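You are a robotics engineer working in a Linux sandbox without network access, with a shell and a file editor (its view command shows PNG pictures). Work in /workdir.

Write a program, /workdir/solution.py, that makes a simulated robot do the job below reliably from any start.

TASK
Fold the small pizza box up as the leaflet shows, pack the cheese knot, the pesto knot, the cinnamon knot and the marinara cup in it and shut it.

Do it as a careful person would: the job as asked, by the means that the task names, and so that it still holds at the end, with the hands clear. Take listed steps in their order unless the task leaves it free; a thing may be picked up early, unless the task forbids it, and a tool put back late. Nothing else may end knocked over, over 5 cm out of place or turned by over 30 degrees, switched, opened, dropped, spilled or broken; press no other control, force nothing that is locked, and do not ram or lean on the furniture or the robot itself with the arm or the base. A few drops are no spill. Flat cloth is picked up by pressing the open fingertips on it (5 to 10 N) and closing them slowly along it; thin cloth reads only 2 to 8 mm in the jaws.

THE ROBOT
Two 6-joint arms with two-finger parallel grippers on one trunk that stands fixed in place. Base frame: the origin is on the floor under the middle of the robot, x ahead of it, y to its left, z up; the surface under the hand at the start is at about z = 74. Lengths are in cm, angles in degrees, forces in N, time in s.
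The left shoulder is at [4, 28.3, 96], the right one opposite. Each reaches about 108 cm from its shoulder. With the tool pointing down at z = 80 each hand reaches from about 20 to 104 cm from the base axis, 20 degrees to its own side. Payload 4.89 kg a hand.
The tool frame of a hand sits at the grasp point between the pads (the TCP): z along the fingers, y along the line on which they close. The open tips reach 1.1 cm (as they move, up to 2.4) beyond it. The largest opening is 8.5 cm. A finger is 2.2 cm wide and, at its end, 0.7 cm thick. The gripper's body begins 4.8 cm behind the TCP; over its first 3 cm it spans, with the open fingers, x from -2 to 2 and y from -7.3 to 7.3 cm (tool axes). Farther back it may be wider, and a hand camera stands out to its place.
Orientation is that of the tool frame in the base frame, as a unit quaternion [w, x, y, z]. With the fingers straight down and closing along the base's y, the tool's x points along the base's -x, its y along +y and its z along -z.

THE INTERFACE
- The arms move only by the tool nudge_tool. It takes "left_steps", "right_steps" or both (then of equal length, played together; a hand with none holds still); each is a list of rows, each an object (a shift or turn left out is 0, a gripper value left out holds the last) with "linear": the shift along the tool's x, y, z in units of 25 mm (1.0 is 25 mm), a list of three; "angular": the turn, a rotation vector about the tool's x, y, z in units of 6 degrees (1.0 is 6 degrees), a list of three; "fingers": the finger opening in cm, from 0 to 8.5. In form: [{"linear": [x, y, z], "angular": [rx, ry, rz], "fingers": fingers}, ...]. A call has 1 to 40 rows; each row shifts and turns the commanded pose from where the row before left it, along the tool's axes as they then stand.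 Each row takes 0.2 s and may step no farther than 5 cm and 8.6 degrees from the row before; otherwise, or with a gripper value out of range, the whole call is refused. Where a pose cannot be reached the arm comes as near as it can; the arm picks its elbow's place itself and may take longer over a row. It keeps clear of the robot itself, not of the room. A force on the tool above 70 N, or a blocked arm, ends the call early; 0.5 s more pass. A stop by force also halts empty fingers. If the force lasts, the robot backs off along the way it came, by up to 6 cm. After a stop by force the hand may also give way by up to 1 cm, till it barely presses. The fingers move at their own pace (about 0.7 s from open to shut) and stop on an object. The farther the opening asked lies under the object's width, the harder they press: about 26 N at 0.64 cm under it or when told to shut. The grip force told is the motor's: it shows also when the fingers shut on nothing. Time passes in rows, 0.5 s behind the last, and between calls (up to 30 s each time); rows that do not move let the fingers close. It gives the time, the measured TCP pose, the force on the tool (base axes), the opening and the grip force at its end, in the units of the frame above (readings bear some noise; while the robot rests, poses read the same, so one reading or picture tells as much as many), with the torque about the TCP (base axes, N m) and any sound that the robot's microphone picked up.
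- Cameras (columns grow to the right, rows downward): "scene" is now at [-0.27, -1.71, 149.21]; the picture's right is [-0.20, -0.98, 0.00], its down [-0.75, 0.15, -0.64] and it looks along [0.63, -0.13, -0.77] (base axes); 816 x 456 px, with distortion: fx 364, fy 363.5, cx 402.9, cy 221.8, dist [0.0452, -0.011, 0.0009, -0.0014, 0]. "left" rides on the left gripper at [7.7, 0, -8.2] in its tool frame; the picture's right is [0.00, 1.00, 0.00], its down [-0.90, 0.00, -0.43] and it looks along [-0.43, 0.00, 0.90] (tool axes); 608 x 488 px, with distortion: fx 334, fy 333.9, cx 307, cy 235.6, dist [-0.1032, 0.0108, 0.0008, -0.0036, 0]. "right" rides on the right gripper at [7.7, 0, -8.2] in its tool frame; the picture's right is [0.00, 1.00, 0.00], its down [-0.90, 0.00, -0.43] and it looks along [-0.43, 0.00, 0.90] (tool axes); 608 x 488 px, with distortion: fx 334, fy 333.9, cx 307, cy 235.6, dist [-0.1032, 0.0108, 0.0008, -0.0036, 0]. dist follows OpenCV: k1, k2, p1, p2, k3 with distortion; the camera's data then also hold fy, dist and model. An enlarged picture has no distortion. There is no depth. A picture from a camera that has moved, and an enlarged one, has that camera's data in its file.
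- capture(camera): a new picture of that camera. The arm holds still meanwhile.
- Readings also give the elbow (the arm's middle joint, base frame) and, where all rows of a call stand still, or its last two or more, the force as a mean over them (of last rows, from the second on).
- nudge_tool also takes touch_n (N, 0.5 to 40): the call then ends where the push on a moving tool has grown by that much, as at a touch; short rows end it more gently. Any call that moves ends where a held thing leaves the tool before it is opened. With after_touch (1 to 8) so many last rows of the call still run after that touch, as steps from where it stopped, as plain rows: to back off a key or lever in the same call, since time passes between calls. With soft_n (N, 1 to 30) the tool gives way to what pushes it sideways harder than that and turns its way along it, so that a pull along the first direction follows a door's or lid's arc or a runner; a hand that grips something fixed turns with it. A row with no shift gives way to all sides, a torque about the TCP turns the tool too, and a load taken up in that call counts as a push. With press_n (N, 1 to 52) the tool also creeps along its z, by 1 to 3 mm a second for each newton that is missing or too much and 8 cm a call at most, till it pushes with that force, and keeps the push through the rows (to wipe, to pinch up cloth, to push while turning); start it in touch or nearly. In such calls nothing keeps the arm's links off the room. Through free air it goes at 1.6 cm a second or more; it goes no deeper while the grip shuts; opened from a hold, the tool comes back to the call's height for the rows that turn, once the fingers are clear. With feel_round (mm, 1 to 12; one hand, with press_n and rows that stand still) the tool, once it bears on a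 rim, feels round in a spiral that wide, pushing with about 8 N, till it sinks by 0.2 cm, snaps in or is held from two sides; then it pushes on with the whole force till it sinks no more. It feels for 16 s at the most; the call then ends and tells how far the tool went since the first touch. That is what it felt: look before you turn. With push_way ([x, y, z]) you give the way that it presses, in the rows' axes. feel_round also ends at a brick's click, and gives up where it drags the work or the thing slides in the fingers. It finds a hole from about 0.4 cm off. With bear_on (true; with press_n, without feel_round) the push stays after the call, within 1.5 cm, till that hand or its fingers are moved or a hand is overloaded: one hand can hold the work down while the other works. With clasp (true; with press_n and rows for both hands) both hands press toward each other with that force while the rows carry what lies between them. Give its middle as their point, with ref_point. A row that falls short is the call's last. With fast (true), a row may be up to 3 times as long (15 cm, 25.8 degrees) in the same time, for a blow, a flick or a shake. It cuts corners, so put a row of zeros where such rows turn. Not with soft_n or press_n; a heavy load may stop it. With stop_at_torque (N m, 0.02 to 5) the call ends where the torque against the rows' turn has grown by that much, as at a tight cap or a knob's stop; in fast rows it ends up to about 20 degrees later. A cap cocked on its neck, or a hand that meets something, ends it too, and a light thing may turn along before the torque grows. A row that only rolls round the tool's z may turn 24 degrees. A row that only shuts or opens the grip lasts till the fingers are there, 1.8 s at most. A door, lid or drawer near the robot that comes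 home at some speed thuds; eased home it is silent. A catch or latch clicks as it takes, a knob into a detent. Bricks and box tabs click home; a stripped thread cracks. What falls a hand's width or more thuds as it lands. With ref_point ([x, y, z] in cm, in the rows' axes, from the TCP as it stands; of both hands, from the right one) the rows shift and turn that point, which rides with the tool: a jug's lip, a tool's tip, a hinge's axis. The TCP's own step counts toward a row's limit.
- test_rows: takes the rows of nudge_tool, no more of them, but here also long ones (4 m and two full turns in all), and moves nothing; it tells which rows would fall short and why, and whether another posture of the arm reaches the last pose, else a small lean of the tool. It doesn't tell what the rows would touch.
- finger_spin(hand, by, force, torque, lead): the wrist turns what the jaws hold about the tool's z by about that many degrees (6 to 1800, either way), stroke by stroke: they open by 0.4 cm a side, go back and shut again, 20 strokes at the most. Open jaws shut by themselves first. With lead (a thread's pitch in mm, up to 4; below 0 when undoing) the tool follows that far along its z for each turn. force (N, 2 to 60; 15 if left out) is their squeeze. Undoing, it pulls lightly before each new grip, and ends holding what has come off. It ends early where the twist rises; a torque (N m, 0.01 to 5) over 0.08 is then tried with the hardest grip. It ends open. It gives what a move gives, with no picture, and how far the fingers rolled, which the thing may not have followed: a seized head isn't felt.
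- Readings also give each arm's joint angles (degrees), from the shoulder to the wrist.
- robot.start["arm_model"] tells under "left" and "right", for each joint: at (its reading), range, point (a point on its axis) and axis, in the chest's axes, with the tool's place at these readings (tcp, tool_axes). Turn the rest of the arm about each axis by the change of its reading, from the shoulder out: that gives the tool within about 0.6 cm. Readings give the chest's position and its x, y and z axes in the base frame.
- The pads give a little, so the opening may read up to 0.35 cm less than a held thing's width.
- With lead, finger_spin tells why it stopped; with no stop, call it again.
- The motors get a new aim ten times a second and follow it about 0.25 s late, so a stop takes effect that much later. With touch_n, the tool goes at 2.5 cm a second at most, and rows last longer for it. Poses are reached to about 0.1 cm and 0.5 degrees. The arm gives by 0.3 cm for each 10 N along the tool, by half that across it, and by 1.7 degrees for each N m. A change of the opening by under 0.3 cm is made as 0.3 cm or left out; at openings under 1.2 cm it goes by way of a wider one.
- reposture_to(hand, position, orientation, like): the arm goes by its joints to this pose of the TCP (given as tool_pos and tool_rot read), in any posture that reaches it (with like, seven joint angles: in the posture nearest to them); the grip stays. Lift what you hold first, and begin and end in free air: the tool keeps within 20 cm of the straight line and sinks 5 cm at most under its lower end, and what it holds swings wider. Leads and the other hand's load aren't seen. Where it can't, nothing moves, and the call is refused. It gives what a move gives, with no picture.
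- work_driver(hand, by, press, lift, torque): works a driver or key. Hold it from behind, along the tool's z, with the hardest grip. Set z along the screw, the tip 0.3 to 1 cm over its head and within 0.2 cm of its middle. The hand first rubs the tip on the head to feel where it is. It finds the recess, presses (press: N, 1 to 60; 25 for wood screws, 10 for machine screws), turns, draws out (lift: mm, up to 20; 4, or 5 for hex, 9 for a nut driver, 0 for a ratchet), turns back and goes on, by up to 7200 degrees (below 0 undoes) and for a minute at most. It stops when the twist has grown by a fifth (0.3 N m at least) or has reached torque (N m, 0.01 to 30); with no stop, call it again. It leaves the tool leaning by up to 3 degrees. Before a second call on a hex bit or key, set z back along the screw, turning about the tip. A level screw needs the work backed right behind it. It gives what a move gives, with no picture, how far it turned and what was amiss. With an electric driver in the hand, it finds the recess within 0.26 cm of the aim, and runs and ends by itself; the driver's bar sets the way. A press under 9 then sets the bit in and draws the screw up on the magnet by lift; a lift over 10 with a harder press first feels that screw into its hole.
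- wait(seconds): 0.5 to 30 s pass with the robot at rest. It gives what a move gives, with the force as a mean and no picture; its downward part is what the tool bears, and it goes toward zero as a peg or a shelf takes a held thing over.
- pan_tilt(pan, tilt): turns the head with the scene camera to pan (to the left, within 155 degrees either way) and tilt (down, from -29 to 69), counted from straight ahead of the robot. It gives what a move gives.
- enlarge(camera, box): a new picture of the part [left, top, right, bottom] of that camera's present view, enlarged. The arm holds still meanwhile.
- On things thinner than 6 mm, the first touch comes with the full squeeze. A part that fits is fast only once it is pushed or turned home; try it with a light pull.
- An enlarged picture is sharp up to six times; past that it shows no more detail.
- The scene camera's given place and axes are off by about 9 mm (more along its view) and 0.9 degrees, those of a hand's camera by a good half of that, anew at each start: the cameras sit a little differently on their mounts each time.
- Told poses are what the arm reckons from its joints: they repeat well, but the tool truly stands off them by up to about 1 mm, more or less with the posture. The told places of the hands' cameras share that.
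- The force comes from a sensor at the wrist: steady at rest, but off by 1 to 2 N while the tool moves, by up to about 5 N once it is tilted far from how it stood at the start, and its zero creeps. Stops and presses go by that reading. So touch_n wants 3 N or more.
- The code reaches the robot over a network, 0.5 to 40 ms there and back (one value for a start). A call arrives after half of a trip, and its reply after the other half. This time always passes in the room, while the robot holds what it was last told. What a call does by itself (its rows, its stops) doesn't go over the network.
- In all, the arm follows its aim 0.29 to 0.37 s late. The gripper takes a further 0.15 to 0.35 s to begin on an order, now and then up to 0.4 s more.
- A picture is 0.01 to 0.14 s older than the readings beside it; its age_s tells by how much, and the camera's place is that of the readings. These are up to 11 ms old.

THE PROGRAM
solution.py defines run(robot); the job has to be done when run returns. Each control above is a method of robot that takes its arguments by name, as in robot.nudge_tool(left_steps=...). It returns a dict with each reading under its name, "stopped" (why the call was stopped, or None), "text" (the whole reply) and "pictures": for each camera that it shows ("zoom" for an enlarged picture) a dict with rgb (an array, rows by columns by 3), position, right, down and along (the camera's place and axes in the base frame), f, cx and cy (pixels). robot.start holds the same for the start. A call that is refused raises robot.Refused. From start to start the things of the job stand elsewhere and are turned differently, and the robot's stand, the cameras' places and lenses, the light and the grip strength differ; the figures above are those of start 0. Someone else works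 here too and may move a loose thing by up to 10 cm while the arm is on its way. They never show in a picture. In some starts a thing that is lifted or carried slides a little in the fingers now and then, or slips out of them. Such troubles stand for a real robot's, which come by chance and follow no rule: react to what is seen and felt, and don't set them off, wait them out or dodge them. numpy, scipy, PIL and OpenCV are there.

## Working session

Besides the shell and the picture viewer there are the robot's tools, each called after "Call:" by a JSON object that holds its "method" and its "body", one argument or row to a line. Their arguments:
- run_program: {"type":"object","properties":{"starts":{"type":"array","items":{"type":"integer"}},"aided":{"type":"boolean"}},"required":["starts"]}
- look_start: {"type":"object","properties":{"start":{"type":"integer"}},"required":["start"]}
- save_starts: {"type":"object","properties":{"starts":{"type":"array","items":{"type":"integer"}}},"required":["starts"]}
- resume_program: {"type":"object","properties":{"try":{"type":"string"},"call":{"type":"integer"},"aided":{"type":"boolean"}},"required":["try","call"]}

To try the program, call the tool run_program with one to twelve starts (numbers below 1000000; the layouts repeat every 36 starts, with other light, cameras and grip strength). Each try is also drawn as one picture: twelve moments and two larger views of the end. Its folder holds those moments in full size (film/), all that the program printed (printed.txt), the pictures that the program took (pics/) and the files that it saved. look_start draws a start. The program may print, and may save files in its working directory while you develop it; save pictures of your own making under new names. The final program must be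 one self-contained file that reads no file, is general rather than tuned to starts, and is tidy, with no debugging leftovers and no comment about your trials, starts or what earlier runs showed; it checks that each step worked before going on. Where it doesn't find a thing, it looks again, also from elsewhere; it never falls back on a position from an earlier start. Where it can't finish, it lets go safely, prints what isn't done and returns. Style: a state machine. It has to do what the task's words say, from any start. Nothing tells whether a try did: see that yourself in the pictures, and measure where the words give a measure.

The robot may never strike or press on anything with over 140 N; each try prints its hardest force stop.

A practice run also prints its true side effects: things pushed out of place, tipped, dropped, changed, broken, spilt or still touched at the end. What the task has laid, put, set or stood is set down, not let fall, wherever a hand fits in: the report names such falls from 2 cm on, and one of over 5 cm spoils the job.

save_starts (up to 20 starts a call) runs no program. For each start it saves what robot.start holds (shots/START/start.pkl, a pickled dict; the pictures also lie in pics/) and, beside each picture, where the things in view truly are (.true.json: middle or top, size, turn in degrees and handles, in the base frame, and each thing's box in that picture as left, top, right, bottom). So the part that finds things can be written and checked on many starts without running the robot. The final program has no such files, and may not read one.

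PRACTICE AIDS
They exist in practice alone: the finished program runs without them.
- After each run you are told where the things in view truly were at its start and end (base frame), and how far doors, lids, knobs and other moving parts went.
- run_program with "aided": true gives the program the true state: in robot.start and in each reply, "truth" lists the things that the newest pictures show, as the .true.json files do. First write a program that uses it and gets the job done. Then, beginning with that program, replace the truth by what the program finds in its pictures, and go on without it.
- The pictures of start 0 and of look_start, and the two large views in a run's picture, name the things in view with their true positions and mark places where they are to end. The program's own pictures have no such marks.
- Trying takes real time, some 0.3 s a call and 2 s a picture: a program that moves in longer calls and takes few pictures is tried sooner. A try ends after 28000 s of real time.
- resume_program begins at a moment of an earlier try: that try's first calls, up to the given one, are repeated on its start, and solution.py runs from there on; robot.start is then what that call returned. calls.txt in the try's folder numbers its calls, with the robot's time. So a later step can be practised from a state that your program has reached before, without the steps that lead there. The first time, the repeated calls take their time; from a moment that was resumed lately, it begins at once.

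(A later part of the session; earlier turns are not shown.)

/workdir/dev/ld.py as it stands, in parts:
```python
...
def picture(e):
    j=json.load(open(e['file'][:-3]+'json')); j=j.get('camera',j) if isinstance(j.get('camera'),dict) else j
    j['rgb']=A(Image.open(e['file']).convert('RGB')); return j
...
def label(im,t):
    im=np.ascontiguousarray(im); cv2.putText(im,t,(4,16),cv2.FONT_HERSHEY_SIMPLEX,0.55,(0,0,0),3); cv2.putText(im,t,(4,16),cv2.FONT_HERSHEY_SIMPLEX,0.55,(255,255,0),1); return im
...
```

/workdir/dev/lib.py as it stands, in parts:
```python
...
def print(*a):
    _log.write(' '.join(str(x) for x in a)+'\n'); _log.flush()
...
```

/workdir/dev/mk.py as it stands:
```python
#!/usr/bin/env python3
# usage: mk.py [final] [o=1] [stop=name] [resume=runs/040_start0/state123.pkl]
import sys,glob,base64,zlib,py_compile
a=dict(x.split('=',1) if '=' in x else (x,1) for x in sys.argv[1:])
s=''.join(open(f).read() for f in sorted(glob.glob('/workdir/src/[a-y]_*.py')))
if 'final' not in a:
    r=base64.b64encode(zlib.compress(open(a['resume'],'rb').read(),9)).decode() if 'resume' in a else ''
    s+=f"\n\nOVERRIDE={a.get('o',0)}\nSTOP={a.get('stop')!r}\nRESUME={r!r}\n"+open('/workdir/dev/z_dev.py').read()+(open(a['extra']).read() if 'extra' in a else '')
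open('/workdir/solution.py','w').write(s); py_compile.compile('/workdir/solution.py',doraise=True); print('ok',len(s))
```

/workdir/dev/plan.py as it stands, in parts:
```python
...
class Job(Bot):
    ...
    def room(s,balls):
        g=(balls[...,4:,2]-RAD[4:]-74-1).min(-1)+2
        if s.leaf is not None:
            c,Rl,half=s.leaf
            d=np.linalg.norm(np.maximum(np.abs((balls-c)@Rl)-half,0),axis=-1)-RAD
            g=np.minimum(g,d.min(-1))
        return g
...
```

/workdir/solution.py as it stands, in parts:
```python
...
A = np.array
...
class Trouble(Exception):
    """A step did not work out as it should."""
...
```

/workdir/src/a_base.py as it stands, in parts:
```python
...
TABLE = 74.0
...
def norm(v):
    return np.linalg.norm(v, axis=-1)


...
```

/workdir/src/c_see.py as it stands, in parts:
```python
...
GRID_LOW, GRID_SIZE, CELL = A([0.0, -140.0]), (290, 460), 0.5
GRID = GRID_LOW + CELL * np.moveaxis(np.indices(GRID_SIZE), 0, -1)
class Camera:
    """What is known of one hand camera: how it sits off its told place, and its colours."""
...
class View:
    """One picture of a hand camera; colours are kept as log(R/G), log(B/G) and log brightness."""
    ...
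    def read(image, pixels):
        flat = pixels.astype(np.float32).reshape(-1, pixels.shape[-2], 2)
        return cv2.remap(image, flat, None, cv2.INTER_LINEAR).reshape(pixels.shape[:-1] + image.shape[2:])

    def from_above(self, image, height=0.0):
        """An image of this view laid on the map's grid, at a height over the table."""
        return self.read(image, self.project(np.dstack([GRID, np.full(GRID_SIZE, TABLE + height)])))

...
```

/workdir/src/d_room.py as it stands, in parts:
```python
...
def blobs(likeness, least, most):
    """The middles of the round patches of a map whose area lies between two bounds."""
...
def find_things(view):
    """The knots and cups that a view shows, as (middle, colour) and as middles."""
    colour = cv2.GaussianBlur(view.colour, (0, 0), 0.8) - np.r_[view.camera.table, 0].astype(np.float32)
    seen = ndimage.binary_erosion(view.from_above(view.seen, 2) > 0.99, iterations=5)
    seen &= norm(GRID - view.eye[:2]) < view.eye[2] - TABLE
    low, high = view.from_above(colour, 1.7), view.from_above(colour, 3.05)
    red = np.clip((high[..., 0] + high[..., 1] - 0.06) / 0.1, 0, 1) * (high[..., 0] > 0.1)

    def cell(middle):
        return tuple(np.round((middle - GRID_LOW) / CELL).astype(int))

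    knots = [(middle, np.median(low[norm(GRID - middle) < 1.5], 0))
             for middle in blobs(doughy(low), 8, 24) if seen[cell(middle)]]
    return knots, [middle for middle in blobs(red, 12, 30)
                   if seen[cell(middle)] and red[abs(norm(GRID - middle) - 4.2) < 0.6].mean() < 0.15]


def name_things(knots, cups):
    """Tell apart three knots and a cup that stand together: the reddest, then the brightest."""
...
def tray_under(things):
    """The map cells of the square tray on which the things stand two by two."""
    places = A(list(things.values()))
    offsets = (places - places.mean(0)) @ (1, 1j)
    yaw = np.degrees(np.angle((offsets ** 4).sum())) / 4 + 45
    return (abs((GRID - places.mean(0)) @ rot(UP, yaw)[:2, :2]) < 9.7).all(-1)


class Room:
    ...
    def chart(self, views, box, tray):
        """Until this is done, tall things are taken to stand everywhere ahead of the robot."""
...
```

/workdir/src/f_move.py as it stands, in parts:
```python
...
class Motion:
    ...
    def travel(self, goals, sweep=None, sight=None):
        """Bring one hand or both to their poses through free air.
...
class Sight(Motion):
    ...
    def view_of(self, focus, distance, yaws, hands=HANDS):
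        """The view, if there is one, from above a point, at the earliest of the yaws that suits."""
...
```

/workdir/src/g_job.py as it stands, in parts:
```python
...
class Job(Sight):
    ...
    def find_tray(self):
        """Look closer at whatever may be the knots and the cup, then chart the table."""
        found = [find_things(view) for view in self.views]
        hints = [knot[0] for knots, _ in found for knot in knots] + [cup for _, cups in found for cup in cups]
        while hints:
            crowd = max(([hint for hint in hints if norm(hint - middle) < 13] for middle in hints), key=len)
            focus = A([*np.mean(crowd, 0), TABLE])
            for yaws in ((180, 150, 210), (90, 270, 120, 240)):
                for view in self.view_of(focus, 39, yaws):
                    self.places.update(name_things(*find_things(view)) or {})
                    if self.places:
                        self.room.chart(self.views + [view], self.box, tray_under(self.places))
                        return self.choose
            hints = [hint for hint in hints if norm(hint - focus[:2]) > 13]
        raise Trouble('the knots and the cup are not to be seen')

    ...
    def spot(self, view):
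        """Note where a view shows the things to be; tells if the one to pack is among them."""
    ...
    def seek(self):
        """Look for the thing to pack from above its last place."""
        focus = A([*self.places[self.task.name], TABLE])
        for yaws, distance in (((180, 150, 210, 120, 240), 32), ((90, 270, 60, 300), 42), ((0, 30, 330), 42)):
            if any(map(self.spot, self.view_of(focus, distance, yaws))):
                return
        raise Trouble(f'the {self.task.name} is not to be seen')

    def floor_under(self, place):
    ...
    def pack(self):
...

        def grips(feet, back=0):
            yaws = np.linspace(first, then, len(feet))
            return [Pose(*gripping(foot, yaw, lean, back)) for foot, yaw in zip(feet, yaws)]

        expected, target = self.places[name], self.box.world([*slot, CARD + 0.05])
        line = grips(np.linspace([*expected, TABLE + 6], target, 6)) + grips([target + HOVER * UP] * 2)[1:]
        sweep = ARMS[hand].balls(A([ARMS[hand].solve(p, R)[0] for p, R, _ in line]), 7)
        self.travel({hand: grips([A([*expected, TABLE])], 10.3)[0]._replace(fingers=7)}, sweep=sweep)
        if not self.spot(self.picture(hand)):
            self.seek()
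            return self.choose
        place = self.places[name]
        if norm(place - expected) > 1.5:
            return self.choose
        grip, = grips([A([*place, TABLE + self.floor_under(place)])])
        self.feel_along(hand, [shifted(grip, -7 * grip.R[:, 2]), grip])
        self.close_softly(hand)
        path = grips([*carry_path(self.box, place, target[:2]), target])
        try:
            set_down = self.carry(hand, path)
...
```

View /workdir/dev/t415.png

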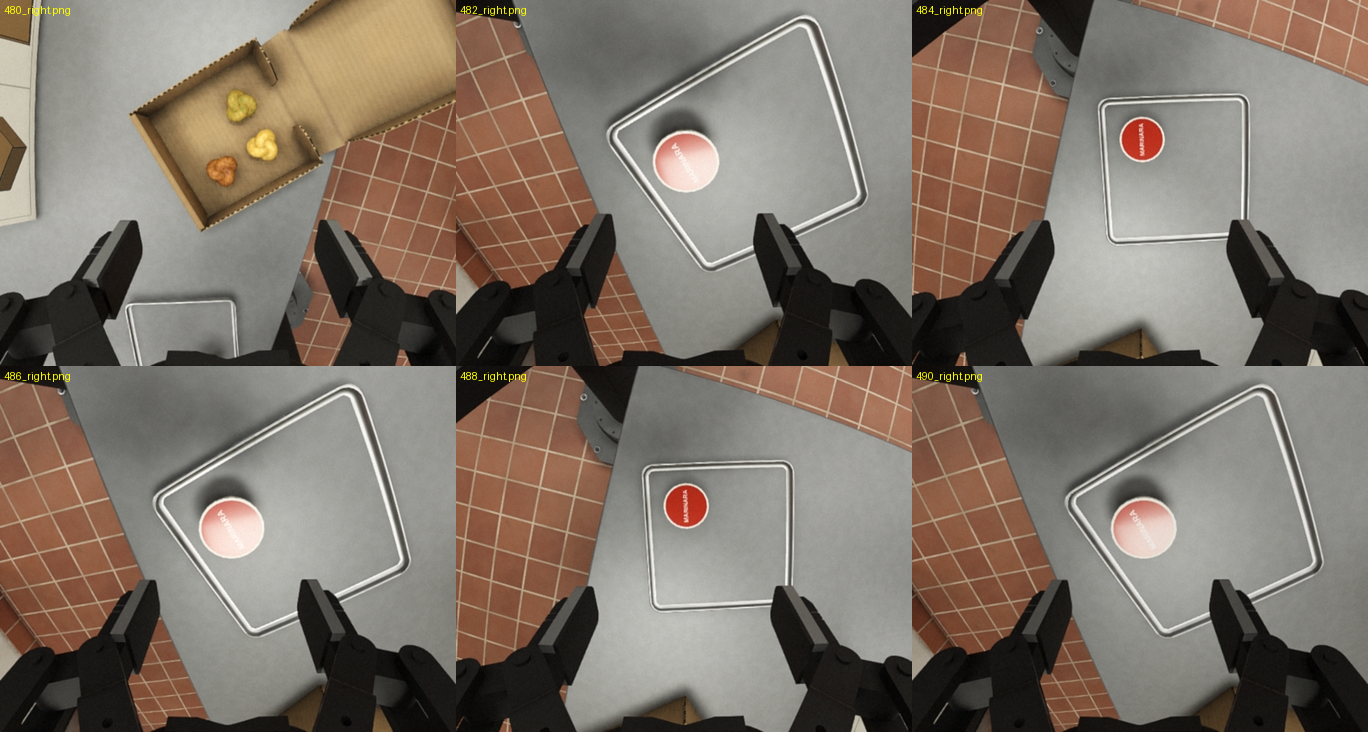

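```bash
cd /workdir; sed -n '1,95p' src/c_see.py; sed -n '76,94p' src/d_room.py; sed -n '/^class Sight/,$p' src/f_move.py; cat dev/ld.py
```

```text
# ------------------------------------------------------------------------------------ seeing

GRID_LOW, GRID_SIZE, CELL = A([0.0, -140.0]), (290, 460), 0.5
GRID = GRID_LOW + CELL * np.moveaxis(np.indices(GRID_SIZE), 0, -1)


class Camera:
    """What is known of one hand camera: how it sits off its told place, and its colours."""

    def __init__(self):
        self.offset = np.zeros(6)
        self.card = A([0.18, -0.34])
        self.table = A([0.0, -0.02])


class View:
    """One picture of a hand camera; colours are kept as log(R/G), log(B/G) and log brightness."""

    def __init__(self, picture, camera, obstructions=()):
        self.camera = camera
        self.told = A(picture['position'], float)
        self.told_axes = A([picture[k] for k in ('right', 'down', 'along')], float).T
        self.focal = A([picture['f'], picture.get('fy', picture['f'])])
        self.middle = A([picture['cx'], picture['cy']])
        self.dist = picture.get('dist', np.zeros(5))
        rgb = np.log(cv2.GaussianBlur(picture['rgb'].astype(np.float32), (0, 0), 0.9) + 3)
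        self.colour = np.dstack([rgb[..., 0] - rgb[..., 1], rgb[..., 2] - rgb[..., 1], rgb.mean(2)])
        top = rgb.max(2)
        dark = (top < np.percentile(top, 80) - 0.85) & (norm(self.colour[..., :2] - camera.table) < 0.42)
        parts, _ = ndimage.label(cv2.morphologyEx(dark.astype(np.uint8), cv2.MORPH_OPEN, np.ones((7, 7))))
        hidden = ((parts > 0) & (np.bincount(parts.ravel())[parts] > 2500)).astype(np.uint8)
        for centre, radius in obstructions:
            depth = (centre - self.told) @ self.told_axes[:, 2]
            if depth > max(radius, 0.6 * norm(centre - self.told)):
                size = radius * self.focal[0] * norm(centre - self.told) / depth ** 2
                cv2.circle(hidden, [int(k) for k in self.project(centre)], int(size), 1, -1)
        self.seen = 1 - cv2.dilate(hidden, np.ones((7, 7))).astype(np.float32)

    @property
    def eye(self):
        return self.told + self.told_axes @ self.camera.offset[:3]

    def project(self, points, offset=None):
        offset = self.camera.offset if offset is None else offset
        p = (points - self.told) @ self.told_axes - offset[:3]
        p = p - np.cross(np.radians(offset[3:]), p)
        depth = np.maximum(p[..., 2], 1e-3)
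        x, y = p[..., 0] / depth, p[..., 1] / depth
        r2 = np.minimum(x * x + y * y, 2.2)
        k1, k2, p1, p2, k3 = self.dist
        gain = 1 + r2 * (k1 + r2 * (k2 + r2 * k3))
        xy = np.stack([x * gain + (2 * p1 * x * y + p2 * (r2 + 2 * x * x)) * (r2 < 2.2),
                       y * gain + (2 * p2 * x * y + p1 * (r2 + 2 * y * y)) * (r2 < 2.2)], -1)
        return self.middle + self.focal * np.clip(xy, -9, 9)

    @staticmethod
    def read(image, pixels):
        flat = pixels.astype(np.float32).reshape(-1, pixels.shape[-2], 2)
        return cv2.remap(image, flat, None, cv2.INTER_LINEAR).reshape(pixels.shape[:-1] + image.shape[2:])

    def from_above(self, image, height=0.0):
        """An image of this view laid on the map's grid, at a height over the table."""
        return self.read(image, self.project(np.dstack([GRID, np.full(GRID_SIZE, TABLE + height)])))

    def card(self):
        """How much each pixel looks like card, from 0 to 1."""
        off = (self.colour[..., :2] - self.camera.card) / (0.17, 0.2)
        card = np.exp(-dot(off, off) ** 1.5 * 0.7).astype(np.float32)
        return cv2.morphologyEx(card, cv2.MORPH_CLOSE, np.ones((5, 5)))

    def contrast(self):
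        """How sharply the brightness changes round each pixel."""
        change = cv2.morphologyEx(self.colour[..., 2], cv2.MORPH_GRADIENT, np.ones((3, 3)))
        return cv2.GaussianBlur(np.minimum(change, 0.5), (0, 0), 1.2)


def edge_samples(spacing=0.6):
    """Points along the outline of every flat panel: panel number, point, way along the edge."""
    rows = []
    for number, panel in enumerate(BLANK.values()):
        for a, b in zip(panel.outline, np.roll(panel.outline, -1, 0)):
            count = int(norm(b - a) / spacing)
            rows += [[number, *(a + (b - a) * (k + 0.5) / count), *unit(b - a)] for k in range(count)]
    rows = A(rows)
    return rows[:, 0].astype(int), rows[:, 1:4], rows[:, 4:]


EDGE_PANEL, EDGE_POINT, EDGE_WAY = edge_samples()


def placed(box, panels, points):
    """Where points of the flat blank are, each on its panel of the folded box."""
    R, t = (A(each)[panels] for each in zip(*box.frames.values()))
    along = (GRID - centre) @ rot(UP, yaw)[:2, :2] - steps[0] + 0.5
    return ((along > A(limits)[:, 0]) & (along < A(limits)[:, 1])).all(-1)


def blobs(likeness, least, most):
    """The middles of the round patches of a map whose area lies between two bounds."""
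    parts, _ = ndimage.label(ndimage.binary_opening(ndimage.binary_fill_holes(likeness > 0.5)))
    found = []
    for number, window in enumerate(ndimage.find_objects(parts), 1):
        window = tuple(slice(max(0, each.start - 1), each.stop + 1) for each in window)
        part = parts[window] == number
        weight = np.maximum(likeness[window], ndimage.binary_erosion(part)) * ndimage.binary_dilation(part)
        if least < weight.sum() * CELL ** 2 < most:
            middle = (GRID[window] * weight[..., None]).sum((0, 1)) / weight.sum()
            if norm(GRID[window][part] - middle).max() < 3.4:
                found.append(middle)
    return found


class Sight(Motion):
    """Takes the hand cameras to where they see, and keeps the picture of the box up to date."""
    CAMERA, GAZE = A([7.7, 0, -8.2]), A([-0.3, 0, 0.954])

    def __init__(self, robot):
        super().__init__(robot)
        self.cameras = {hand: Camera() for hand in HANDS}
        self.locked, self.doubted = (), None

    def picture(self, hand):
        picture = self.robot.capture(camera=hand)['pictures'][hand]
        return View(picture, self.cameras[hand], zip(self.shape(OTHER[hand]), RADII + 0.5))

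    def view_of(self, focus, distance, yaws, hands=HANDS):
        """The view, if there is one, from above a point, at the earliest of the yaws that suits."""
        options = []
        for hand, (rank, yaw), lean in product(hands, enumerate(yaws), (0, 12, 24, 36)):
            arm = ARMS[hand]
            R = rot(heading(azimuth(arm.base - focus) + 90), lean) @ down(yaw, 17.5, yaw + 180)
            for more in (0, 5, 10):
                p = focus - R @ (self.GAZE * (distance + more) + self.CAMERA)
                q, slack = arm.solve(p, R)
                balls = arm.balls(q, 8.5)
                if min(slack, self.room.clearance(balls), (self.box.distance(balls) - RADII).min()) > 1.5:
                    effort = abs(q - self.joints(hand)).max() + 2 * norm(p - arm.base)
                    options.append((25 * rank + 12 * (lean + more) + effort, hand, Pose(p, R, 8.5)))
                    break
        for _, hand, pose in sorted(options, key=lambda option: option[0])[:8]:
            eye = pose.p + pose.R @ self.CAMERA
            with suppress(Blocked):
                self.travel({hand: pose}, sight=np.linspace([*eye, 4], [*focus, 22], 6))
                return [self.picture(hand)]
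        return []

    def slack_folds(self):
        """The folds that spring, with how far they may be off."""
        return {name: 8 if name in FRONT else 3 for name, fold in self.box.folds.items()
                if abs(fold) > 5 and name not in self.locked}

    def locate(self, *hands):
        """Correct the box's pose from where the cameras are now.

        A doubt ends the step, unless the same pose was doubted before and has been inspected since.
        """
        box, share, _ = fit_box([self.picture(hand) for hand in hands], self.box, self.slack_folds())
        if share > 0.45 and self.box.is_near(box.pose, 1.5):
            self.box = self.box.at(box.pose)
        elif self.doubted is None or not self.box.is_near(self.doubted, 0.7):
            self.doubted = self.box.pose
            raise Trouble('the box is not where it was')

    def inspect(self, names=(), focus=(0, 7)):
        """Look at the box from above; find its pose anew, and how far the named panels are folded."""
        views = []
        for turns, distance in (((0, 180, 30, 210, -30, 150, 60, 240, -60, 120), 38),
                                ((90, 270, 60, 240), 46)):
            views += self.view_of(self.box.world([*focus, 0]), distance, self.box.pose[2] + A(turns))
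            box = measure_box(views, self.box, names, self.slack_folds()) if views else None
            if box is not None:
                self.box = box
                return views
        raise Trouble('the box is not to be seen')
import glob,pickle,json,time,sys,os
from PIL import Image
for f in sorted(glob.glob('/workdir/src/[a-y]_*.py')): exec(compile(open(f).read(),f,'exec'))
np.set_printoptions(precision=2,suppress=True,linewidth=200)
def truth(s):
    T={}
    for c in ['scene','left','right']:
        for t in json.load(open(f'/workdir/shots/{s}/pics/000_{c}.true.json'))['things']: T[t['name']]=t
    return T
def start(s): return pickle.load(open(f'/workdir/shots/{s}/start.pkl','rb'))
def tpose(T): b=T['small pizza box']; return A([*b['centre'][:2],b['yaw']])
def overlay(rgb,view,box,k=2):
    im=cv2.resize(rgb,None,fx=k,fy=k,interpolation=cv2.INTER_CUBIC); e=Edges(box,view)
    for p,r in zip(e.pixels,e.rim): cv2.circle(im,(int(round((p[0]+.5)*k-.5)),int(round((p[1]+.5)*k-.5))),1,(255,0,0) if r else (0,0,255),-1)
    return im
def sheet(tiles,n,name='m'):
    tiles=list(tiles); tiles+=[tiles[0]*0]*(-len(tiles)%n)
    Image.fromarray(np.vstack([np.hstack(tiles[i:i+n]) for i in range(0,len(tiles),n)])).save(f'/workdir/pics/{name}.png')
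def looks(run):
    d=(glob.glob(f"/workdir/runs/{run}") or glob.glob(f"/workdir/runs/{run}*"))[0]; D=pickle.load(open(d+'/looks.pkl','rb'))
    P=[p for p in sorted(glob.glob(d+'/pics/*_left.png')+glob.glob(d+'/pics/*_right.png'),key=lambda p:int(os.path.basename(p).split('_')[0])) if not os.path.basename(p).startswith('000')][-len(D):]
    assert len(P)==len(D),(len(P),len(D))
    for e,p in zip(D,P):
        assert p.endswith(e['hand']+'.png'); e['file']=p; e['run']=os.path.basename(d)
    return D
def picture(e):
    j=json.load(open(e['file'][:-3]+'json')); j=j.get('camera',j) if isinstance(j.get('camera'),dict) else j
    j['rgb']=A(Image.open(e['file']).convert('RGB')); return j
def view(e,cam=None):
    if cam is None: cam=Camera(); vars(cam).update(e['camera'])
    p=picture(e); v=View(p,cam,zip(e['other'],RADII+0.5)); v.rgb=p['rgb']; return v
def label(im,t):
    im=np.ascontiguousarray(im); cv2.putText(im,t,(4,16),cv2.FONT_HERSHEY_SIMPLEX,0.55,(0,0,0),3); cv2.putText(im,t,(4,16),cv2.FONT_HERSHEY_SIMPLEX,0.55,(255,255,0),1); return im
def job_at(run,k):
    """A Job in the state saved at call k, with the arms where calls.txt / log say"""
    s=pickle.load(open(f'/workdir/runs/{run}/state{k}.pkl','rb'))
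    class R: start=s.get('reading') or {h+'_'+w:v for h in HANDS for w,v in (('tool_pos',[50,20*ARMS[h].side,110]),('tool_rot',[0,0,1,0]),('opening',8.5))}
    job=Job(R); job.room.maps=s['maps'].astype(np.float32)/4; job.box=Box(*s['box']); job.places.update(s['places']); job.done,job.locked=s['done'],s['locked']
    return job
def room_picture(job,k=2):
    m=job.room.maps; im=np.zeros(GRID_SIZE+(3,),np.uint8); im[m[...,0]>0]=150; im[m[...,1]<=0]=(200,60,60); im[m[...,2]<=0]=(60,60,200); im[footprint(job.box)]=(200,170,100)
    im=cv2.resize(im,None,fx=k,fy=k,interpolation=cv2.INTER_NEAREST)
    for h,c in zip(HANDS,((0,255,0),(255,255,0))):
        for b,r in zip(job.shape(h),RADII): cv2.circle(im,[int(v) for v in ((b[:2]-GRID_LOW)/CELL*k)[::-1]],int(r/CELL*k),c,1)
    return np.ascontiguousarray(im[::-1,::-1])
```

```bash
cd /workdir; cat > dev/cups.py <<'E'
exec(open('/workdir/dev/ld.py').read())
def load(p):
    pic=picture({'file':p}); cam=Camera(); v=View(pic,cam)
    c=v.colour[...,:2][(v.seen>0.99)]; g=c[norm(c)<0.2]
    if len(g)>3000:
        m=np.median(g,0); cam.table=np.median(g[norm(g-m)<0.08],0)
    v=View(pic,cam); v.rgb=pic['rgb']; return v
def reds(v):
    colour = cv2.GaussianBlur(v.colour, (0, 0), 0.8) - np.r_[v.camera.table, 0].astype(np.float32)
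    seen = ndimage.binary_erosion(v.from_above(v.seen, 2) > 0.99, iterations=5)
    seen &= norm(GRID - v.eye[:2]) < v.eye[2] - TABLE
    high=v.from_above(colour,3.05)
    red = np.clip((high[..., 0] + high[..., 1] - 0.06) / 0.1, 0, 1) * (high[..., 0] > 0.1)
    parts,_=ndimage.label(ndimage.binary_opening(ndimage.binary_fill_holes(red>0.5))); out=[]
    for n,w in enumerate(ndimage.find_objects(parts),1):
        w=tuple(slice(max(0,e.start-1),e.stop+1) for e in w); part=parts[w]==n
        weight=np.maximum(red[w],ndimage.binary_erosion(part))*ndimage.binary_dilation(part); a=weight.sum()*CELL**2
        if 4<a<35:
            m=(GRID[w]*weight[...,None]).sum((0,1))/weight.sum()
            if seen[tuple(np.round((m-GRID_LOW)/CELL).astype(int))] and norm(GRID[w][part]-m).max()<3.4 and red[abs(norm(GRID-m)-4.2)<0.6].mean()<0.15:
                out.append((a,m,np.percentile(high[w][part][:,0],30)))
    return out
if __name__=='__main__':
    rows=[]
    for d in sorted(sum((glob.glob(f'runs/{r}_*') for r in sys.argv[1:]),[])):
        ps=[p for p in sorted(glob.glob(d+'/pics/*_left.png')+glob.glob(d+'/pics/*_right.png'),key=lambda p:int(os.path.basename(p).split('_')[0])) if not os.path.basename(p).startswith('000')]
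        for p in ps[:75]:
            v=load(p)
            for a,m,r in reds(v): rows.append((p,a,m,r,v.eye))
    pickle.dump(rows,open(f'dev/cups_{sys.argv[1]}.pkl','wb'))
E
(OMP_NUM_THREADS=1 python3 dev/cups.py 067 & OMP_NUM_THREADS=1 python3 dev/cups.py 068; wait); python3 - <<'E'
import pickle,numpy as np
rows=pickle.load(open('/workdir/dev/cups_067.pkl','rb'))+pickle.load(open('/workdir/dev/cups_068.pkl','rb'))
a=np.array([r[1] for r in rows]); print(len(a)); h,e=np.histogram(a,np.arange(4,31)); print(dict(zip(e[:-1].tolist(),h.tolist())))
for p,a,m,r,eye in rows:
    if 8<a<17.5 or a>24: print(p[9:],round(a,1),m.round(1),round(float(r),2),'eye',(eye-[*m,77]).round(0))
E
```

```text
424
{4: 12, 5: 10, 6: 4, 7: 11, 8: 8, 9: 3, 10: 1, 11: 5, 12: 4, 13: 1, 14: 6, 15: 4, 16: 8, 17: 16, 18: 40, 19: 89, 20: 118, 21: 65, 22: 16, 23: 2, 24: 0, 25: 1, 26: 0, 27: 0, 28: 0, 29: 0}
start400/pics/010_right.png 25.4 [55.7 15.8] 0.42 eye [ 16. -44.  48.]
start402/pics/002_left.png 16.8 [54.3 13.7] 0.17 eye [-9. 17. 49.]
start402/pics/289_left.png 8.2 [35.1  4. ] 0.45 eye [ 31. -11.  35.]
start402/pics/434_right.png 17.3 [54.1 15. ] 0.15 eye [-7.  5. 18.]
start403/pics/146_right.png 16.4 [ 54.3 -18.2] 0.45 eye [ -4. -34.  35.]
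start403/pics/384_right.png 15.0 [ 53.7 -19.3] 0.64 eye [ -4. -28.  35.]
start403/pics/387_right.png 12.1 [ 24.8 -60.1] 0.35 eye [12. -9. 21.]
start403/pics/459_right.png 9.4 [ 28.8 -52.5] 0.44 eye [14. 10. 35.]
start404/pics/159_left.png 11.1 [ 47.7 -14.7] 0.42 eye [ 5. 15. 16.]
start404/pics/280_right.png 16.3 [56.2 18. ] 0.34 eye [ 26. -24.  35.]
start405/pics/002_left.png 14.0 [ 38.  -20.4] 0.2 eye [ 1. 14. 49.]
start405/pics/234_right.png 15.6 [ 22.2 -89.2] 0.42 eye [12. 30. 35.]
start405/pics/311_right.png 17.5 [ 38.3 -21.2] 0.35 eye [  3. -33.  35.]
start407/pics/024_right.png 11.9 [ 83.8 -38.9] 0.43 eye [-10.  32.  38.]
start408/pics/283_left.png 17.1 [54.9 24.1] 0.71 eye [  8. -33.  35.]
start408/pics/495_left.png 8.5 [60.2  1.5] 0.55 eye [ 1. -1. 35.]
start409/pics/003_left.png 13.5 [49.3 33.8] 0.22 eye [-9. 15. 49.]
start409/pics/025_right.png 12.2 [50.8 31.4] 0.62 eye [ 13. -37.  38.]
start409/pics/309_left.png 16.6 [51.2 31.8] 0.55 eye [ 20. -28.  35.]
start409/pics/334_left.png 15.4 [51.2 31.8] 0.55 eye [ 20. -29.  35.]
start409/pics/361_left.png 16.5 [51.1 31.9] 0.57 eye [ 21. -28.  35.]
start409/pics/412_left.png 16.4 [50.5 32.9] 0.33 eye [17. -8. 18.]
start409/pics/434_left.png 16.2 [50.5 33.6] 1.18 eye [ 2. -3. 18.]
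start409/pics/449_left.png 15.1 [50.5 33.5] 1.02 eye [ 2. -2. 12.]
start409/pics/463_left.png 14.5 [50.1 32.8] 0.33 eye [ -3. -13.  18.]
start410/pics/052_right.png 12.7 [ 57.3 -27.5] 0.33 eye [ 12. -14.  19.]
start410/pics/530_left.png 8.6 [63.1 -7.4] 0.53 eye [ 0. -1. 35.]
start413/pics/501_right.png 17.3 [ 39.5 -16.5] 0.53 eye [ 3.  7. 18.]
start414/pics/016_left.png 15.7 [51.1  6.9] 0.43 eye [ 23. -31.  39.]
start415/pics/357_right.png 11.3 [ 80.  -55.1] 0.44 eye [-6. 35. 35.]
start415/pics/482_right.png 9.1 [41.  -1.7] 0.19 eye [-3.  6. 18.]
start415/pics/486_right.png 8.5 [41.  -1.7] 0.17 eye [-3.  6. 18.]
start415/pics/490_right.png 8.3 [40.9 -1.5] 0.21 eye [-3.  6. 18.]
start415/pics/494_right.png 8.8 [40.9 -1.7] 0.17 eye [-3.  6. 18.]
start415/pics/502_right.png 8.9 [40.9 -1.7] 0.17 eye [-3.  6. 18.]
start417/pics/424_right.png 14.4 [75.1 11.6] 0.52 eye [-11.  -7.  14.]
start417/pics/437_left.png 10.2 [75.6 36.2] 0.42 eye [  8. -11.  18.]
start418/pics/370_right.png 14.3 [50.9  2.5] 0.48 eye [ 24. -27.  35.]
start418/pics/419_right.png 17.4 [51.4  3.7] 0.93 eye [ 3.  5. 18.]
start418/pics/435_right.png 16.8 [51.5  3.9] 1.35 eye [ 4.  5. 12.]
start418/pics/472_right.png 17.3 [51.5  3.5] 1.22 eye [ 6. -4. 18.]
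start419/pics/324_left.png 10.0 [52.9 -4.8] 0.37 eye [ 14. -11.  35.]
start419/pics/413_left.png 17.3 [79.5  7.5] 1.31 eye [ 3. -1. 12.]
start420/pics/268_right.png 12.8 [ 81.5 -49.7] 0.44 eye [-9. 35. 35.]
start422/pics/026_right.png 11.9 [65.2 13.1] 0.51 eye [  7. -36.  38.]
start422/pics/201_right.png 11.1 [ 70.3 -40.1] 0.41 eye [ 6. 17. 35.]
start422/pics/297_right.png 14.6 [ 73.9 -34.7] 0.38 eye [14.  6. 20.]
start423/pics/341_right.png 8.4 [53.4 18.5] 0.43 eye [ 26. -26.  35.]
```

```bash
cd /workdir; cat dev/ed.py; python3 - <<'E'
exec(open('/workdir/dev/ed.py').read())
import os; os.chdir('/workdir')
def rep(f,a,b):
    s=open(f).read(); assert s.count(a)==1,(f,a,s.count(a)); open(f,'w').write(s.replace(a,b))
rep('src/d_room.py',"blobs(red, 12, 30)","blobs(red, 16.5, 30)")
rep('src/d_room.py','''"""The knots and cups that a view shows, as (middle, colour) and as middles."""''','''"""The knots and the whole cup lids that a view shows, as (middle, colour) and as middles."""''')
rep('src/f_move.py','''    def slack_folds(self):''','''    def views_round(self, place, distance):
        """Views of a place, one by one: from above, then from three sides, where glare falls otherwise."""
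        focus = A([*place, TABLE])
        yield from self.view_of(focus, distance, (180, 150, 210, 120, 240))
        for aside, yaws in ((-X, (90, 270, 60, 300)), (Y, (180, 150, 210)), (-Y, (0, 30, 330, 180))):
            yield from self.view_of(focus + 11 * aside, 42, yaws)

    def slack_folds(self):''')
rep('src/g_job.py','''            focus = A([*np.mean(crowd, 0), TABLE])
            for yaws in ((180, 150, 210), (90, 270, 120, 240)):
                for view in self.view_of(focus, 39, yaws):
                    self.places.update(name_things(*find_things(view)) or {})
                    if self.places:
                        self.room.chart(self.views + [view], self.box, tray_under(self.places))
                        return self.choose
            hints = [hint for hint in hints if norm(hint - focus[:2]) > 13]
''','''            place = np.mean(crowd, 0)
            for view in self.views_round(place, 39):
                self.places.update(name_things(*find_things(view)) or {})
                if self.places:
                    self.room.chart(self.views + [view], self.box, tray_under(self.places))
                    return self.choose
            hints = [hint for hint in hints if norm(hint - place) > 13]
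''')
rep('src/g_job.py','''        """Look for the thing to pack from above its last place."""
        focus = A([*self.places[self.task.name], TABLE])
        for yaws, distance in (((180, 150, 210, 120, 240), 32), ((90, 270, 60, 300), 42), ((0, 30, 330), 42)):
            if any(map(self.spot, self.view_of(focus, distance, yaws))):
                return
        raise Trouble(f'the {self.task.name} is not to be seen')
''','''        """Look for the thing to pack round its last place."""
        if not any(map(self.spot, self.views_round(self.places[self.task.name], 32))):
            raise Trouble(f'the {self.task.name} is not to be seen')
''')
rep('src/g_job.py','''        self.travel({hand: grips([A([*expected, TABLE])], 10.3)[0]._replace(fingers=7)}, sweep=sweep)
        if not self.spot(self.picture(hand)):
            self.seek()
            return self.choose
''','''        over = grips([A([*expected, TABLE])], 10.3)[0]._replace(fingers=7)
        self.travel({hand: over}, sweep=sweep)
        if not self.spot(self.picture(hand)):
            self.seek()
            self.travel({hand: over}, sweep=sweep)
''')
E
sed -n '/^class Motion/,/^class Sight/p' src/f_move.py; python3 dev/mk.py final; awk 'length>110' solution.py
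```

```text
def sub(f,a,b):
    f='/workdir/src/'+f; s=open(f).read(); assert s.count(a)==1,(f,s.count(a),a); open(f,'w').write(s.replace(a,b))
def between(f,a,b,new):
    f='/workdir/src/'+f; s=open(f).read(); i=s.index(a); j=s.index(b,i+1) if b else len(s); open(f,'w').write(s[:i]+new+s[j:])
class Motion:
    """Moves the arms, keeping them clear of the room, the box and each other."""

    def __init__(self, robot):
        self.robot, self.reading = robot, robot.start
        self.aim = {hand: self.pose(hand) for hand in HANDS}
        self.room, self.box = Room(), Box()
        self.clicks = self.slips = 0

    def read(self, hand, what):
        return A(self.reading[f'{hand}_{what}'], float)

    def pose(self, hand):
        turn = Rotation.from_quat(np.roll(self.read(hand, 'tool_rot'), -1))
        return Pose(self.read(hand, 'tool_pos'), turn.as_matrix())

    def tip(self, hand):
        """Where the closed fingertips are, in the box frame."""
        pose = self.pose(hand)
        return self.box.local(pose.p + pose.R[:, 2] * TIP)

    def joints(self, hand):
        return ARMS[hand].solve(*self.pose(hand)[:2])[0]

    def shape(self, hand):
        return ARMS[hand].balls(self.joints(hand), self.read(hand, 'opening'))

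    def at(self, tip, R, fingers=None):
        """The pose that puts the closed fingertips at a point of the box frame."""
        R = self.box.axes @ R
        return Pose(self.box.world(tip) - R[:, 2] * TIP, R, fingers)

    def settle(self, *hands):
        self.aim.update({hand: self.pose(hand) for hand in hands})

    def go_together(self, ways, step=3.0, turn=6.0, rest=0, **options):
        """Move hands through their poses, then rest for some rows. Tells if a touch ended it."""
        paths = {hand: stepped(self.aim[hand], way, step, turn) for hand, way in ways.items()}
        count = max(map(len, paths.values())) + rest
        paths = {hand: [self.aim[hand]] + path + [path[-1]._replace(fingers=None)] * (count - len(path))
                 for hand, path in paths.items()}
        for first in range(0, count, 40):
            self.reading = self.robot.nudge_tool(**options, **{
                f'{hand}_steps': list(map(row_between, path[first:first + 40], path[first + 1:]))
                for hand, path in paths.items()})
            self.aim.update({hand: path[min(first + 40, count)]._replace(fingers=None)
                             for hand, path in paths.items()})
            self.clicks += self.reading['text'].count('click')
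            stop = self.reading['stopped'] or ''
            if 'out of reach' in self.reading['text']:
                short = max(norm(self.pose(hand).p - self.aim[hand].p) for hand in ways)
                self.settle(*ways)
                if short > 1 and not stop:
                    raise Trouble('an arm fell short of its pose')
            if stop:
                self.settle(*ways)
                if 'left the tool' in stop:
                    self.slips += 1
                    done = first + int(re.search(r'row (\d+)', stop)[1])
                    ways = {hand: path[min(done + 1, count):] for hand, path in paths.items()}
                    return self.go_together(ways, step, turn, **options)
                if 'touch_n' in options and 'changed by' in stop:
                    return True
                raise Trouble(stop)
        if 'press_n' in options:
            self.settle(*ways)
        return False

    def go(self, hand, way, **options):
        return self.go_together({hand: way}, **options)

    def stay(self, hand, fingers=None, rest=3, **options):
        """Stand still for some rows, perhaps setting the fingers."""
        self.go(hand, [self.aim[hand]._replace(fingers=fingers)], rest=rest, **options)

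    def feel_along(self, hand, way, **options):
        """Move through free air with care; a touch that is met twice at one place is an obstacle."""
        met = np.inf
        while self.go(hand, way, touch_n=6, **options):
            if norm(self.aim[hand].p - met) < 0.7:
                raise Trouble('something is in the way of the fingers')
            met, way = self.aim[hand].p, way[-1:]

    def land(self, hand, pose):
        """Come down until the fingers touch, which has to be near the pose."""
        self.feel_along(hand, [shifted(pose, 1.2 * UP)])
        if not self.go(hand, [shifted(pose, -1.2 * UP)], step=0.3, touch_n=4):
            raise Trouble('the fingers found nothing to press on')

    def pressing(self, hand, force):
        """The options of a move that pushes straight down; the arm gives more across the tool."""
        below = -self.aim[hand].R[2]
        way = unit(below * (1.5, 1.5, 1))
        return {'press_n': float(force * way @ below), 'push_way': way.tolist()}

    def rise(self, hand, height=HOVER):
        """Draw a hand back along its axis until its fingertips are so high, or as far as it can go."""
        self.settle(hand)
        load = self.read(hand, 'force')[2]
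        if load > 5:
            self.go(hand, [shifted(self.aim[hand], UP * (load / 25 + 0.6))], step=0.8, rest=1)
            self.settle(hand)
        p, R, _ = self.aim[hand]
        lifts = np.arange(0.5, height - self.tip(hand)[2] + 0.5, 0.5)
        way = [Pose(p + R[:, 2] / R[2, 2] * lift, R) for lift in lifts]
        way = [pose for pose in way if ARMS[hand].solve(pose.p, R)[1] > 0.2]
        if way:
            self.go(hand, [way[0], way[-1]], rest=1)
            self.settle(hand)

    def make_room(self, hand):
        """Shift a hand a little away from the other arm, if that is near."""
        apart = self.shape(hand)[:, None] - self.shape(OTHER[hand])
        gaps = norm(apart) - BERTHS[:, None] - BERTHS
        if gaps.min() < 3:
            away = unit(apart[np.unravel_index(gaps.argmin(), gaps.shape)])
            self.go(hand, [shifted(self.aim[hand], 2 * np.maximum(away, (-1, -1, 0)))], step=1, touch_n=8)
            self.settle(hand)

    def travel(self, goals, sweep=None, sight=None):
        """Bring one hand or both to their poses through free air.

        A second arm without a goal keeps off the shapes in `sweep` and out of the balls of `sight`.
        """
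        self.settle(*HANDS)
        ends = {hand: [self.joints(hand)] for hand in HANDS}
        openings = {hand: self.read(hand, 'opening') for hand in HANDS}
        for hand, pose in goals.items():
            ends[hand].append(ARMS[hand].solve(pose.p, pose.R)[0])
            openings[hand] = pose.fingers
        routes, wanted = Routes(self.room, self.box, ends, openings), []
        for hand, shapes, others in zip(HANDS, routes.shapes, routes.shapes[::-1]):
            if hand in goals:
                wanted.append(np.arange(len(shapes)) == 1)
                continue
            busy = others[1:2] if sweep is None else np.r_[others[1:2], sweep]
            fine = ball_gap(shapes[:, None], busy).min(1) > 4
            if sight is not None:
                fine &= (norm(shapes[:, :, None] - sight[:, :3]) > RADII[:, None] + sight[:, 3]).all((1, 2))
            wanted.append(fine)
        moves = routes.search(np.outer(*wanted))
        if moves is None:
            raise Blocked('there is no free way for the arms')
        for hand, legs in groupby(moves, lambda move: move[0]):
            fingers = goals[hand].fingers if hand in goals else None
            self.follow(hand, np.concatenate([path for _, path in legs]), fingers)

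    def follow(self, hand, path, fingers):
        p, R, _ = ARMS[hand].chain(path)
        effort = np.maximum(norm(np.diff(p, axis=0)) / 4.4, A(list(map(angle_between, R, R[1:]))) / 7.8)
        effort = np.r_[0, np.cumsum(effort + 1e-6)]
        marks = np.linspace(0, effort[-1], 2 + int(effort[-1]))[1:]
        p, R, _ = ARMS[hand].chain(np.stack([np.interp(marks, effort, joint) for joint in path.T], -1))
        self.go(hand, [Pose(*pose, fingers) for pose in zip(p, R)], step=4.9, turn=8.5, rest=1)
        self.settle(hand)


class Sight(Motion):
ok 99783
```

```bash
cd /workdir; cat dev/z_dev.py | cut -c1-220; python3 - <<'E'
for r in ('067_start411','068_start416'):
    L=[l.split() for l in open(f'/workdir/runs/{r}/calls.txt')]
    t=[float(l[1]) for l in L]; out=[]; cur=[]
    for k,l in enumerate(L):
        if l[3]=='capture':
            if len(cur)>9: out.append((k-len(cur)+1,cur))
            cur=[]
        else: cur.append(round(t[k]-t[k-1],1))
    print(r)
    for k,c in out[:14]: print(' ',k,' '.join(map(str,c)))
E
```

```text
# ======================================================= development hook (not in the final program)
import pickle, time, base64, zlib, builtins, traceback
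np.set_printoptions(precision=2, suppress=True, linewidth=200)
_log = open('log.txt', 'w')
def L(*a): _log.write(' '.join(str(x) for x in a) + '\n'); _log.flush()
def print(*a): L('!!', *a)
def short(n): return ''.join(w[0] for w in n.split()).upper() if ' ' in n else n.upper()
class Spy:
    def __init__(s, robot):
        s.r, s.start, s.Refused, s.n, s.T, s.clock, s.lastmove = robot, robot.start, robot.Refused, 0, {}, 0, 0
        s.take(robot.start)
    def take(s, r):
        s.seen = set()
        for t in r.get('truth') or []:
            n = t['name'].replace('small pizza box ', '').replace('lid wing', 'wing').replace('lid flap', 'flap')
            s.T[n] = t; s.seen.add(n)
        if 'clock' in r: s.clock, s.lastmove = r['clock'], s.n
        return r
    def __getattr__(s, name):
        def call(**k):
            s.n += 1; r = s.take(getattr(s.r, name)(**k))
            if name != 'capture':
                extra = [l[:150] for l in r['text'].split('\n') if not l.startswith(('left_', 'right_', 'chest', 'head pan', 'clock', 'left joints', 'right joints', 'stops so far'))]
                J = s.job
                for h in HANDS:
                    if h + '_steps' in k:
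                        L(f"  [{s.n}] t={s.clock} {h[0]} n{len(k[h+'_steps'])} tip {J.box.local(A(r[h+'_tool_pos'])+Rotation.from_quat(np.roll(r[h+'_tool_rot'],-1)).as_matrix()[:,2]*TIP)} F {A(r[h+'_force'])@J.box.axes} 
            return r
        return call
    def box(s):
        if 'small pizza box' not in s.T: return None
        b = s.T['small pizza box']
        return Box([*b['centre'][:2], b['yaw']], {n: s.T[n]['now'] for n in BLANK if n in s.T and 'now' in s.T[n]})
    def state(s):
        b = s.box()
        if b is None: return ''
        return f"{b.pose} " + ' '.join(f"{short(n)}={b.folds[n]:.0f}" for n in BLANK if n in s.seen and abs(b.folds[n]) > 1.5)
DATA = []
def compare(self, tag, names=()):
    t = self.robot.box()
    if t is None: L(f' ~ {tag}', self.box.pose, ' '.join(f"{short(n)} {self.box.folds[n]:.0f}" for n in names)); return
    L(f' ~ [{self.robot.n}] {tag} err', np.r_[t.local(self.box.origin)[:2], wrap(self.box.pose[2] - t.pose[2])], ' '.join(f"{short(n)} {self.box.folds[n]:.0f}/{t.folds[n]:.0f}" for n in names))
def cheat(self, names):
    t = self.robot.box()
    if OVERRIDE and t is not None:
        self.box = self.box.folded({n: t.folds[n] for n in BLANK if n not in self.locked})
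        if OVERRIDE > 1 or norm((self.box.pose - t.pose)[:2]) > 0.7: self.box = self.box.at(t.pose)
_picture, _locate, _inspect, _choose, _judge = Sight.picture, Sight.locate, Sight.inspect, Job.choose, Job.judge
def picture(self, hand):
    v = _picture(self, hand); t = self.robot.box()
    DATA.append(dict(n=self.robot.n, hand=hand, other=self.shape(OTHER[hand]), tag=getattr(self, 'tag', None), task=self.task and self.task.name, prior=(self.box.pose, self.box.folds), locked=self.locked,
                     truth=t and (t.pose, t.folds), seen=set(self.robot.seen), things={n: self.robot.T[n]['centre'] for n in THINGS if n in self.robot.T}, camera=dict(vars(self.cameras[hand]))))
    return v
def looked(original, tag):
    def wrapper(self, *a, **k):
        names = (a[0] if a else ()) if tag == 'inspect' else ()
        self.tag = (tag, names, self.robot.n); out = []
        try:
            out = original(self, *a, **k)
        except Trouble as e:
            L(' ~ FAILED', tag, e)
            if not OVERRIDE or 'free way' in str(e) or 'short' in str(e): raise
            self.box = self.box.at(self.robot.box().pose)
        finally:
            self.tag = None
        compare(self, tag, names); cheat(self, names)
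        return out
    return wrapper
def choose(self):
    if self.views: self.views = []; compare(self, 'survey'); L(' things', {short(n): p - self.robot.T[n]['centre'][:2] if n in self.robot.T else p for n, p in self.places.items()})
    state = dict(maps=np.round(self.room.maps * 4).clip(-127, 127).astype(np.int8), box=(self.box.pose, self.box.folds), cameras={h: vars(c) for h, c in self.cameras.items()}, places=self.places, done=self.done, locked=s
    pickle.dump(state, open(f'state{self.robot.lastmove}.pkl', 'wb')); pickle.dump(DATA, open('looks.pkl', 'wb'))
    t0 = time.time(); nxt = _choose(self)
    if nxt: L(f'== [{self.robot.lastmove}] t={self.robot.clock} {nxt.__name__} {self.task.name if nxt.__name__ not in ("slide_box", "give_up") else ""} box {self.box.pose}')
    if nxt and sum(map(len, self.failures.values())) > 7: return None
    if nxt and STOP and (STOP in self.done or sum(map(len, self.failures.values())) > 2): return None
    return nxt
def judge(self, worked):
    L(' ~ judge', self.task.name, 'ok' if worked else 'NOT OK'); return _judge(self, worked)
Sight.picture, Sight.locate, Sight.inspect, Job.choose, Job.judge = picture, looked(_locate, 'locate'), looked(_inspect, 'inspect'), choose, judge
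def run(robot):
    spy = Spy(robot); job = spy.job = Job(spy); t0 = time.process_time()
    if RESUME:
        s = pickle.loads(zlib.decompress(base64.b64decode(RESUME)))
        job.room.maps = s['maps'].astype(np.float32) / 4; job.box = Box(*s['box']); job.places.update(s['places']); job.done, job.locked = s['done'], s['locked']
        for h in HANDS: vars(job.cameras[h]).update(s['cameras'][h])
        job.find_blank = job.choose
    try:
        job.run()
    except Exception:
        L(traceback.format_exc()); raise
    finally:
        pickle.dump(DATA, open('looks.pkl', 'wb')); L(f'== END t={spy.clock} calls {spy.n} cpu {time.process_time() - t0:.0f}', spy.state())
067_start411
  31 5.5 1.9 2.1 6.1 1.3 1.1 2.9 2.7 2.1 1.9 1.7
  47 5.5 1.9 2.0 6.2 1.2 1.1 3.3 1.2 3.1 1.7 2.4 8.7 1.9 2.0 1.7 1.4 2.1 3.3 3.0
  81 6.3 1.9 2.1 6.1 1.3 1.1 3.2 3.1 1.7 2.4 8.7 1.9 2.0 1.7 1.5 2.0 2.7 2.0
  104 5.5 1.7 2.1 4.6 7.7 2.0 3.5 0.9 1.6 1.3 2.1 3.3 1.7
  122 5.6 1.9 2.0 4.6 7.7 2.1 3.4 0.9 1.8 1.3 2.1 2.1 1.7
  140 5.2 1.7 2.0 4.6 7.7 2.0 3.5 0.9 1.6 1.3 1.9 3.3
  157 5.2 1.8 2.1 4.6 7.6 2.1 3.5 0.8 1.7 1.3 1.9 1.7
  174 5.6 1.7 2.1 5.2 1.4 1.3 2.5 3.2 2.9 2.2 8.7 1.8 4.0 1.3 1.4 2.1 3.5 3.1
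  197 5.2 1.8 2.0 4.3 6.2 2.0 0.9 1.3 1.9 2.0 2.3 1.7 1.6 2.2 2.3 2.3 2.3 2.9 1.9 1.1 2.2 3.0 2.1 1.8 2.0 2.1 2.1 1.8 1.7 1.3 1.9 1.7 1.3
  235 5.2 1.8 2.1 6.1 1.3 1.1 3.2 1.5 2.9 1.4 2.1 8.7 1.9 2.0 1.7 1.5 1.8 2.2 2.6
  270 5.2 1.9 2.0 5.3 2.1 1.1 3.3 1.5 2.8 1.5 1.5 8.6 1.9 2.1 1.6 1.5 1.9 3.5 4.2
  294 6.4 1.9 2.0 6.2 1.2 1.1 3.3 2.8 1.5 2.1 8.6 1.9 2.1 1.6 1.5 2.1 3.0 2.1
  317 5.1 1.8 2.0 5.7 1.6 3.9 2.5 2.0 1.1 1.3 1.8 1.9
  334 5.1 1.8 2.1 7.9 6.3 5.0 4.1 1.3 1.8 3.8 1.2
068_start416
  31 5.1 1.9 2.1 6.1 1.2 1.3 3.2 1.9 1.4 1.3 3.0 1.5 2.4 8.7 1.8 2.1 1.6 1.5 1.8 3.4 3.4
  68 5.6 1.9 2.0 6.1 1.3 1.0 3.3 1.4 3.0 1.5 0.8 3.5 3.1 1.4 0.8 3.1 1.8 2.0 2.1 1.3
  93 5.6 1.7 2.0 5.2 2.2 1.0 3.3 1.2 3.0 1.5 2.5 8.6 1.8 2.1 1.6 1.7 2.0 2.5 2.5
  117 5.1 1.8 2.1 4.5 7.7 2.0 3.5 0.8 1.7 1.2 1.9 2.9 2.6
  135 5.2 1.9 2.0 4.6 7.7 2.0 3.5 0.8 1.8 1.3 1.8 2.9 2.9
  153 5.2 1.9 2.1 4.6 7.6 2.1 3.4 0.9 1.6 1.3 1.8 2.7 2.1
  171 5.2 1.9 2.1 4.6 7.6 2.1 3.4 1.0 1.7 1.2 1.8 2.8 1.6
  189 5.5 1.9 2.0 6.1 1.2 1.1 2.4 1.5 3.2 2.9 2.0 8.7 1.8 3.1 1.2 1.4 2.1 2.9 3.3
  213 5.1 1.9 2.0 4.2 5.3 2.0 0.8 1.3 1.2 1.3 2.5 1.6 1.7 1.4 2.3 1.6 1.7 3.4 1.8 1.1 2.0 2.9 2.1 0.9 1.9 2.1 2.2 1.8 1.9 1.2 1.9 1.9 1.2
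  262 5.1 1.8 2.1 6.1 1.2 1.1 3.2 1.7 2.8 1.5 0.8 3.5 1.4 2.9 1.4 2.1 8.6 1.9 2.0 1.6 1.5 1.9 2.9 2.7
  291 5.2 1.7 2.1 5.2 2.1 1.1 3.2 1.9 1.8 1.9 1.8 2.3 8.6 1.8 2.1 1.6 1.7 1.8 2.6 3.5
  316 5.2 1.8 2.1 5.2 2.1 1.0 3.3 1.4 2.9 1.4 1.1 3.4 2.9 1.4 1.5 8.6 1.9 2.0 1.7 1.6 1.8 1.8 3.4
  344 5.5 1.8 2.0 6.1 1.3 1.0 3.3 1.8 2.9 1.4 1.1 3.4 2.9 1.4 1.4 8.7 1.8 2.1 1.6 1.7 2.0 2.8 2.9
  382 5.2 1.8 2.0 4.7 1.7 3.8 2.5 1.8 1.1 1.2 1.9 1.9
```

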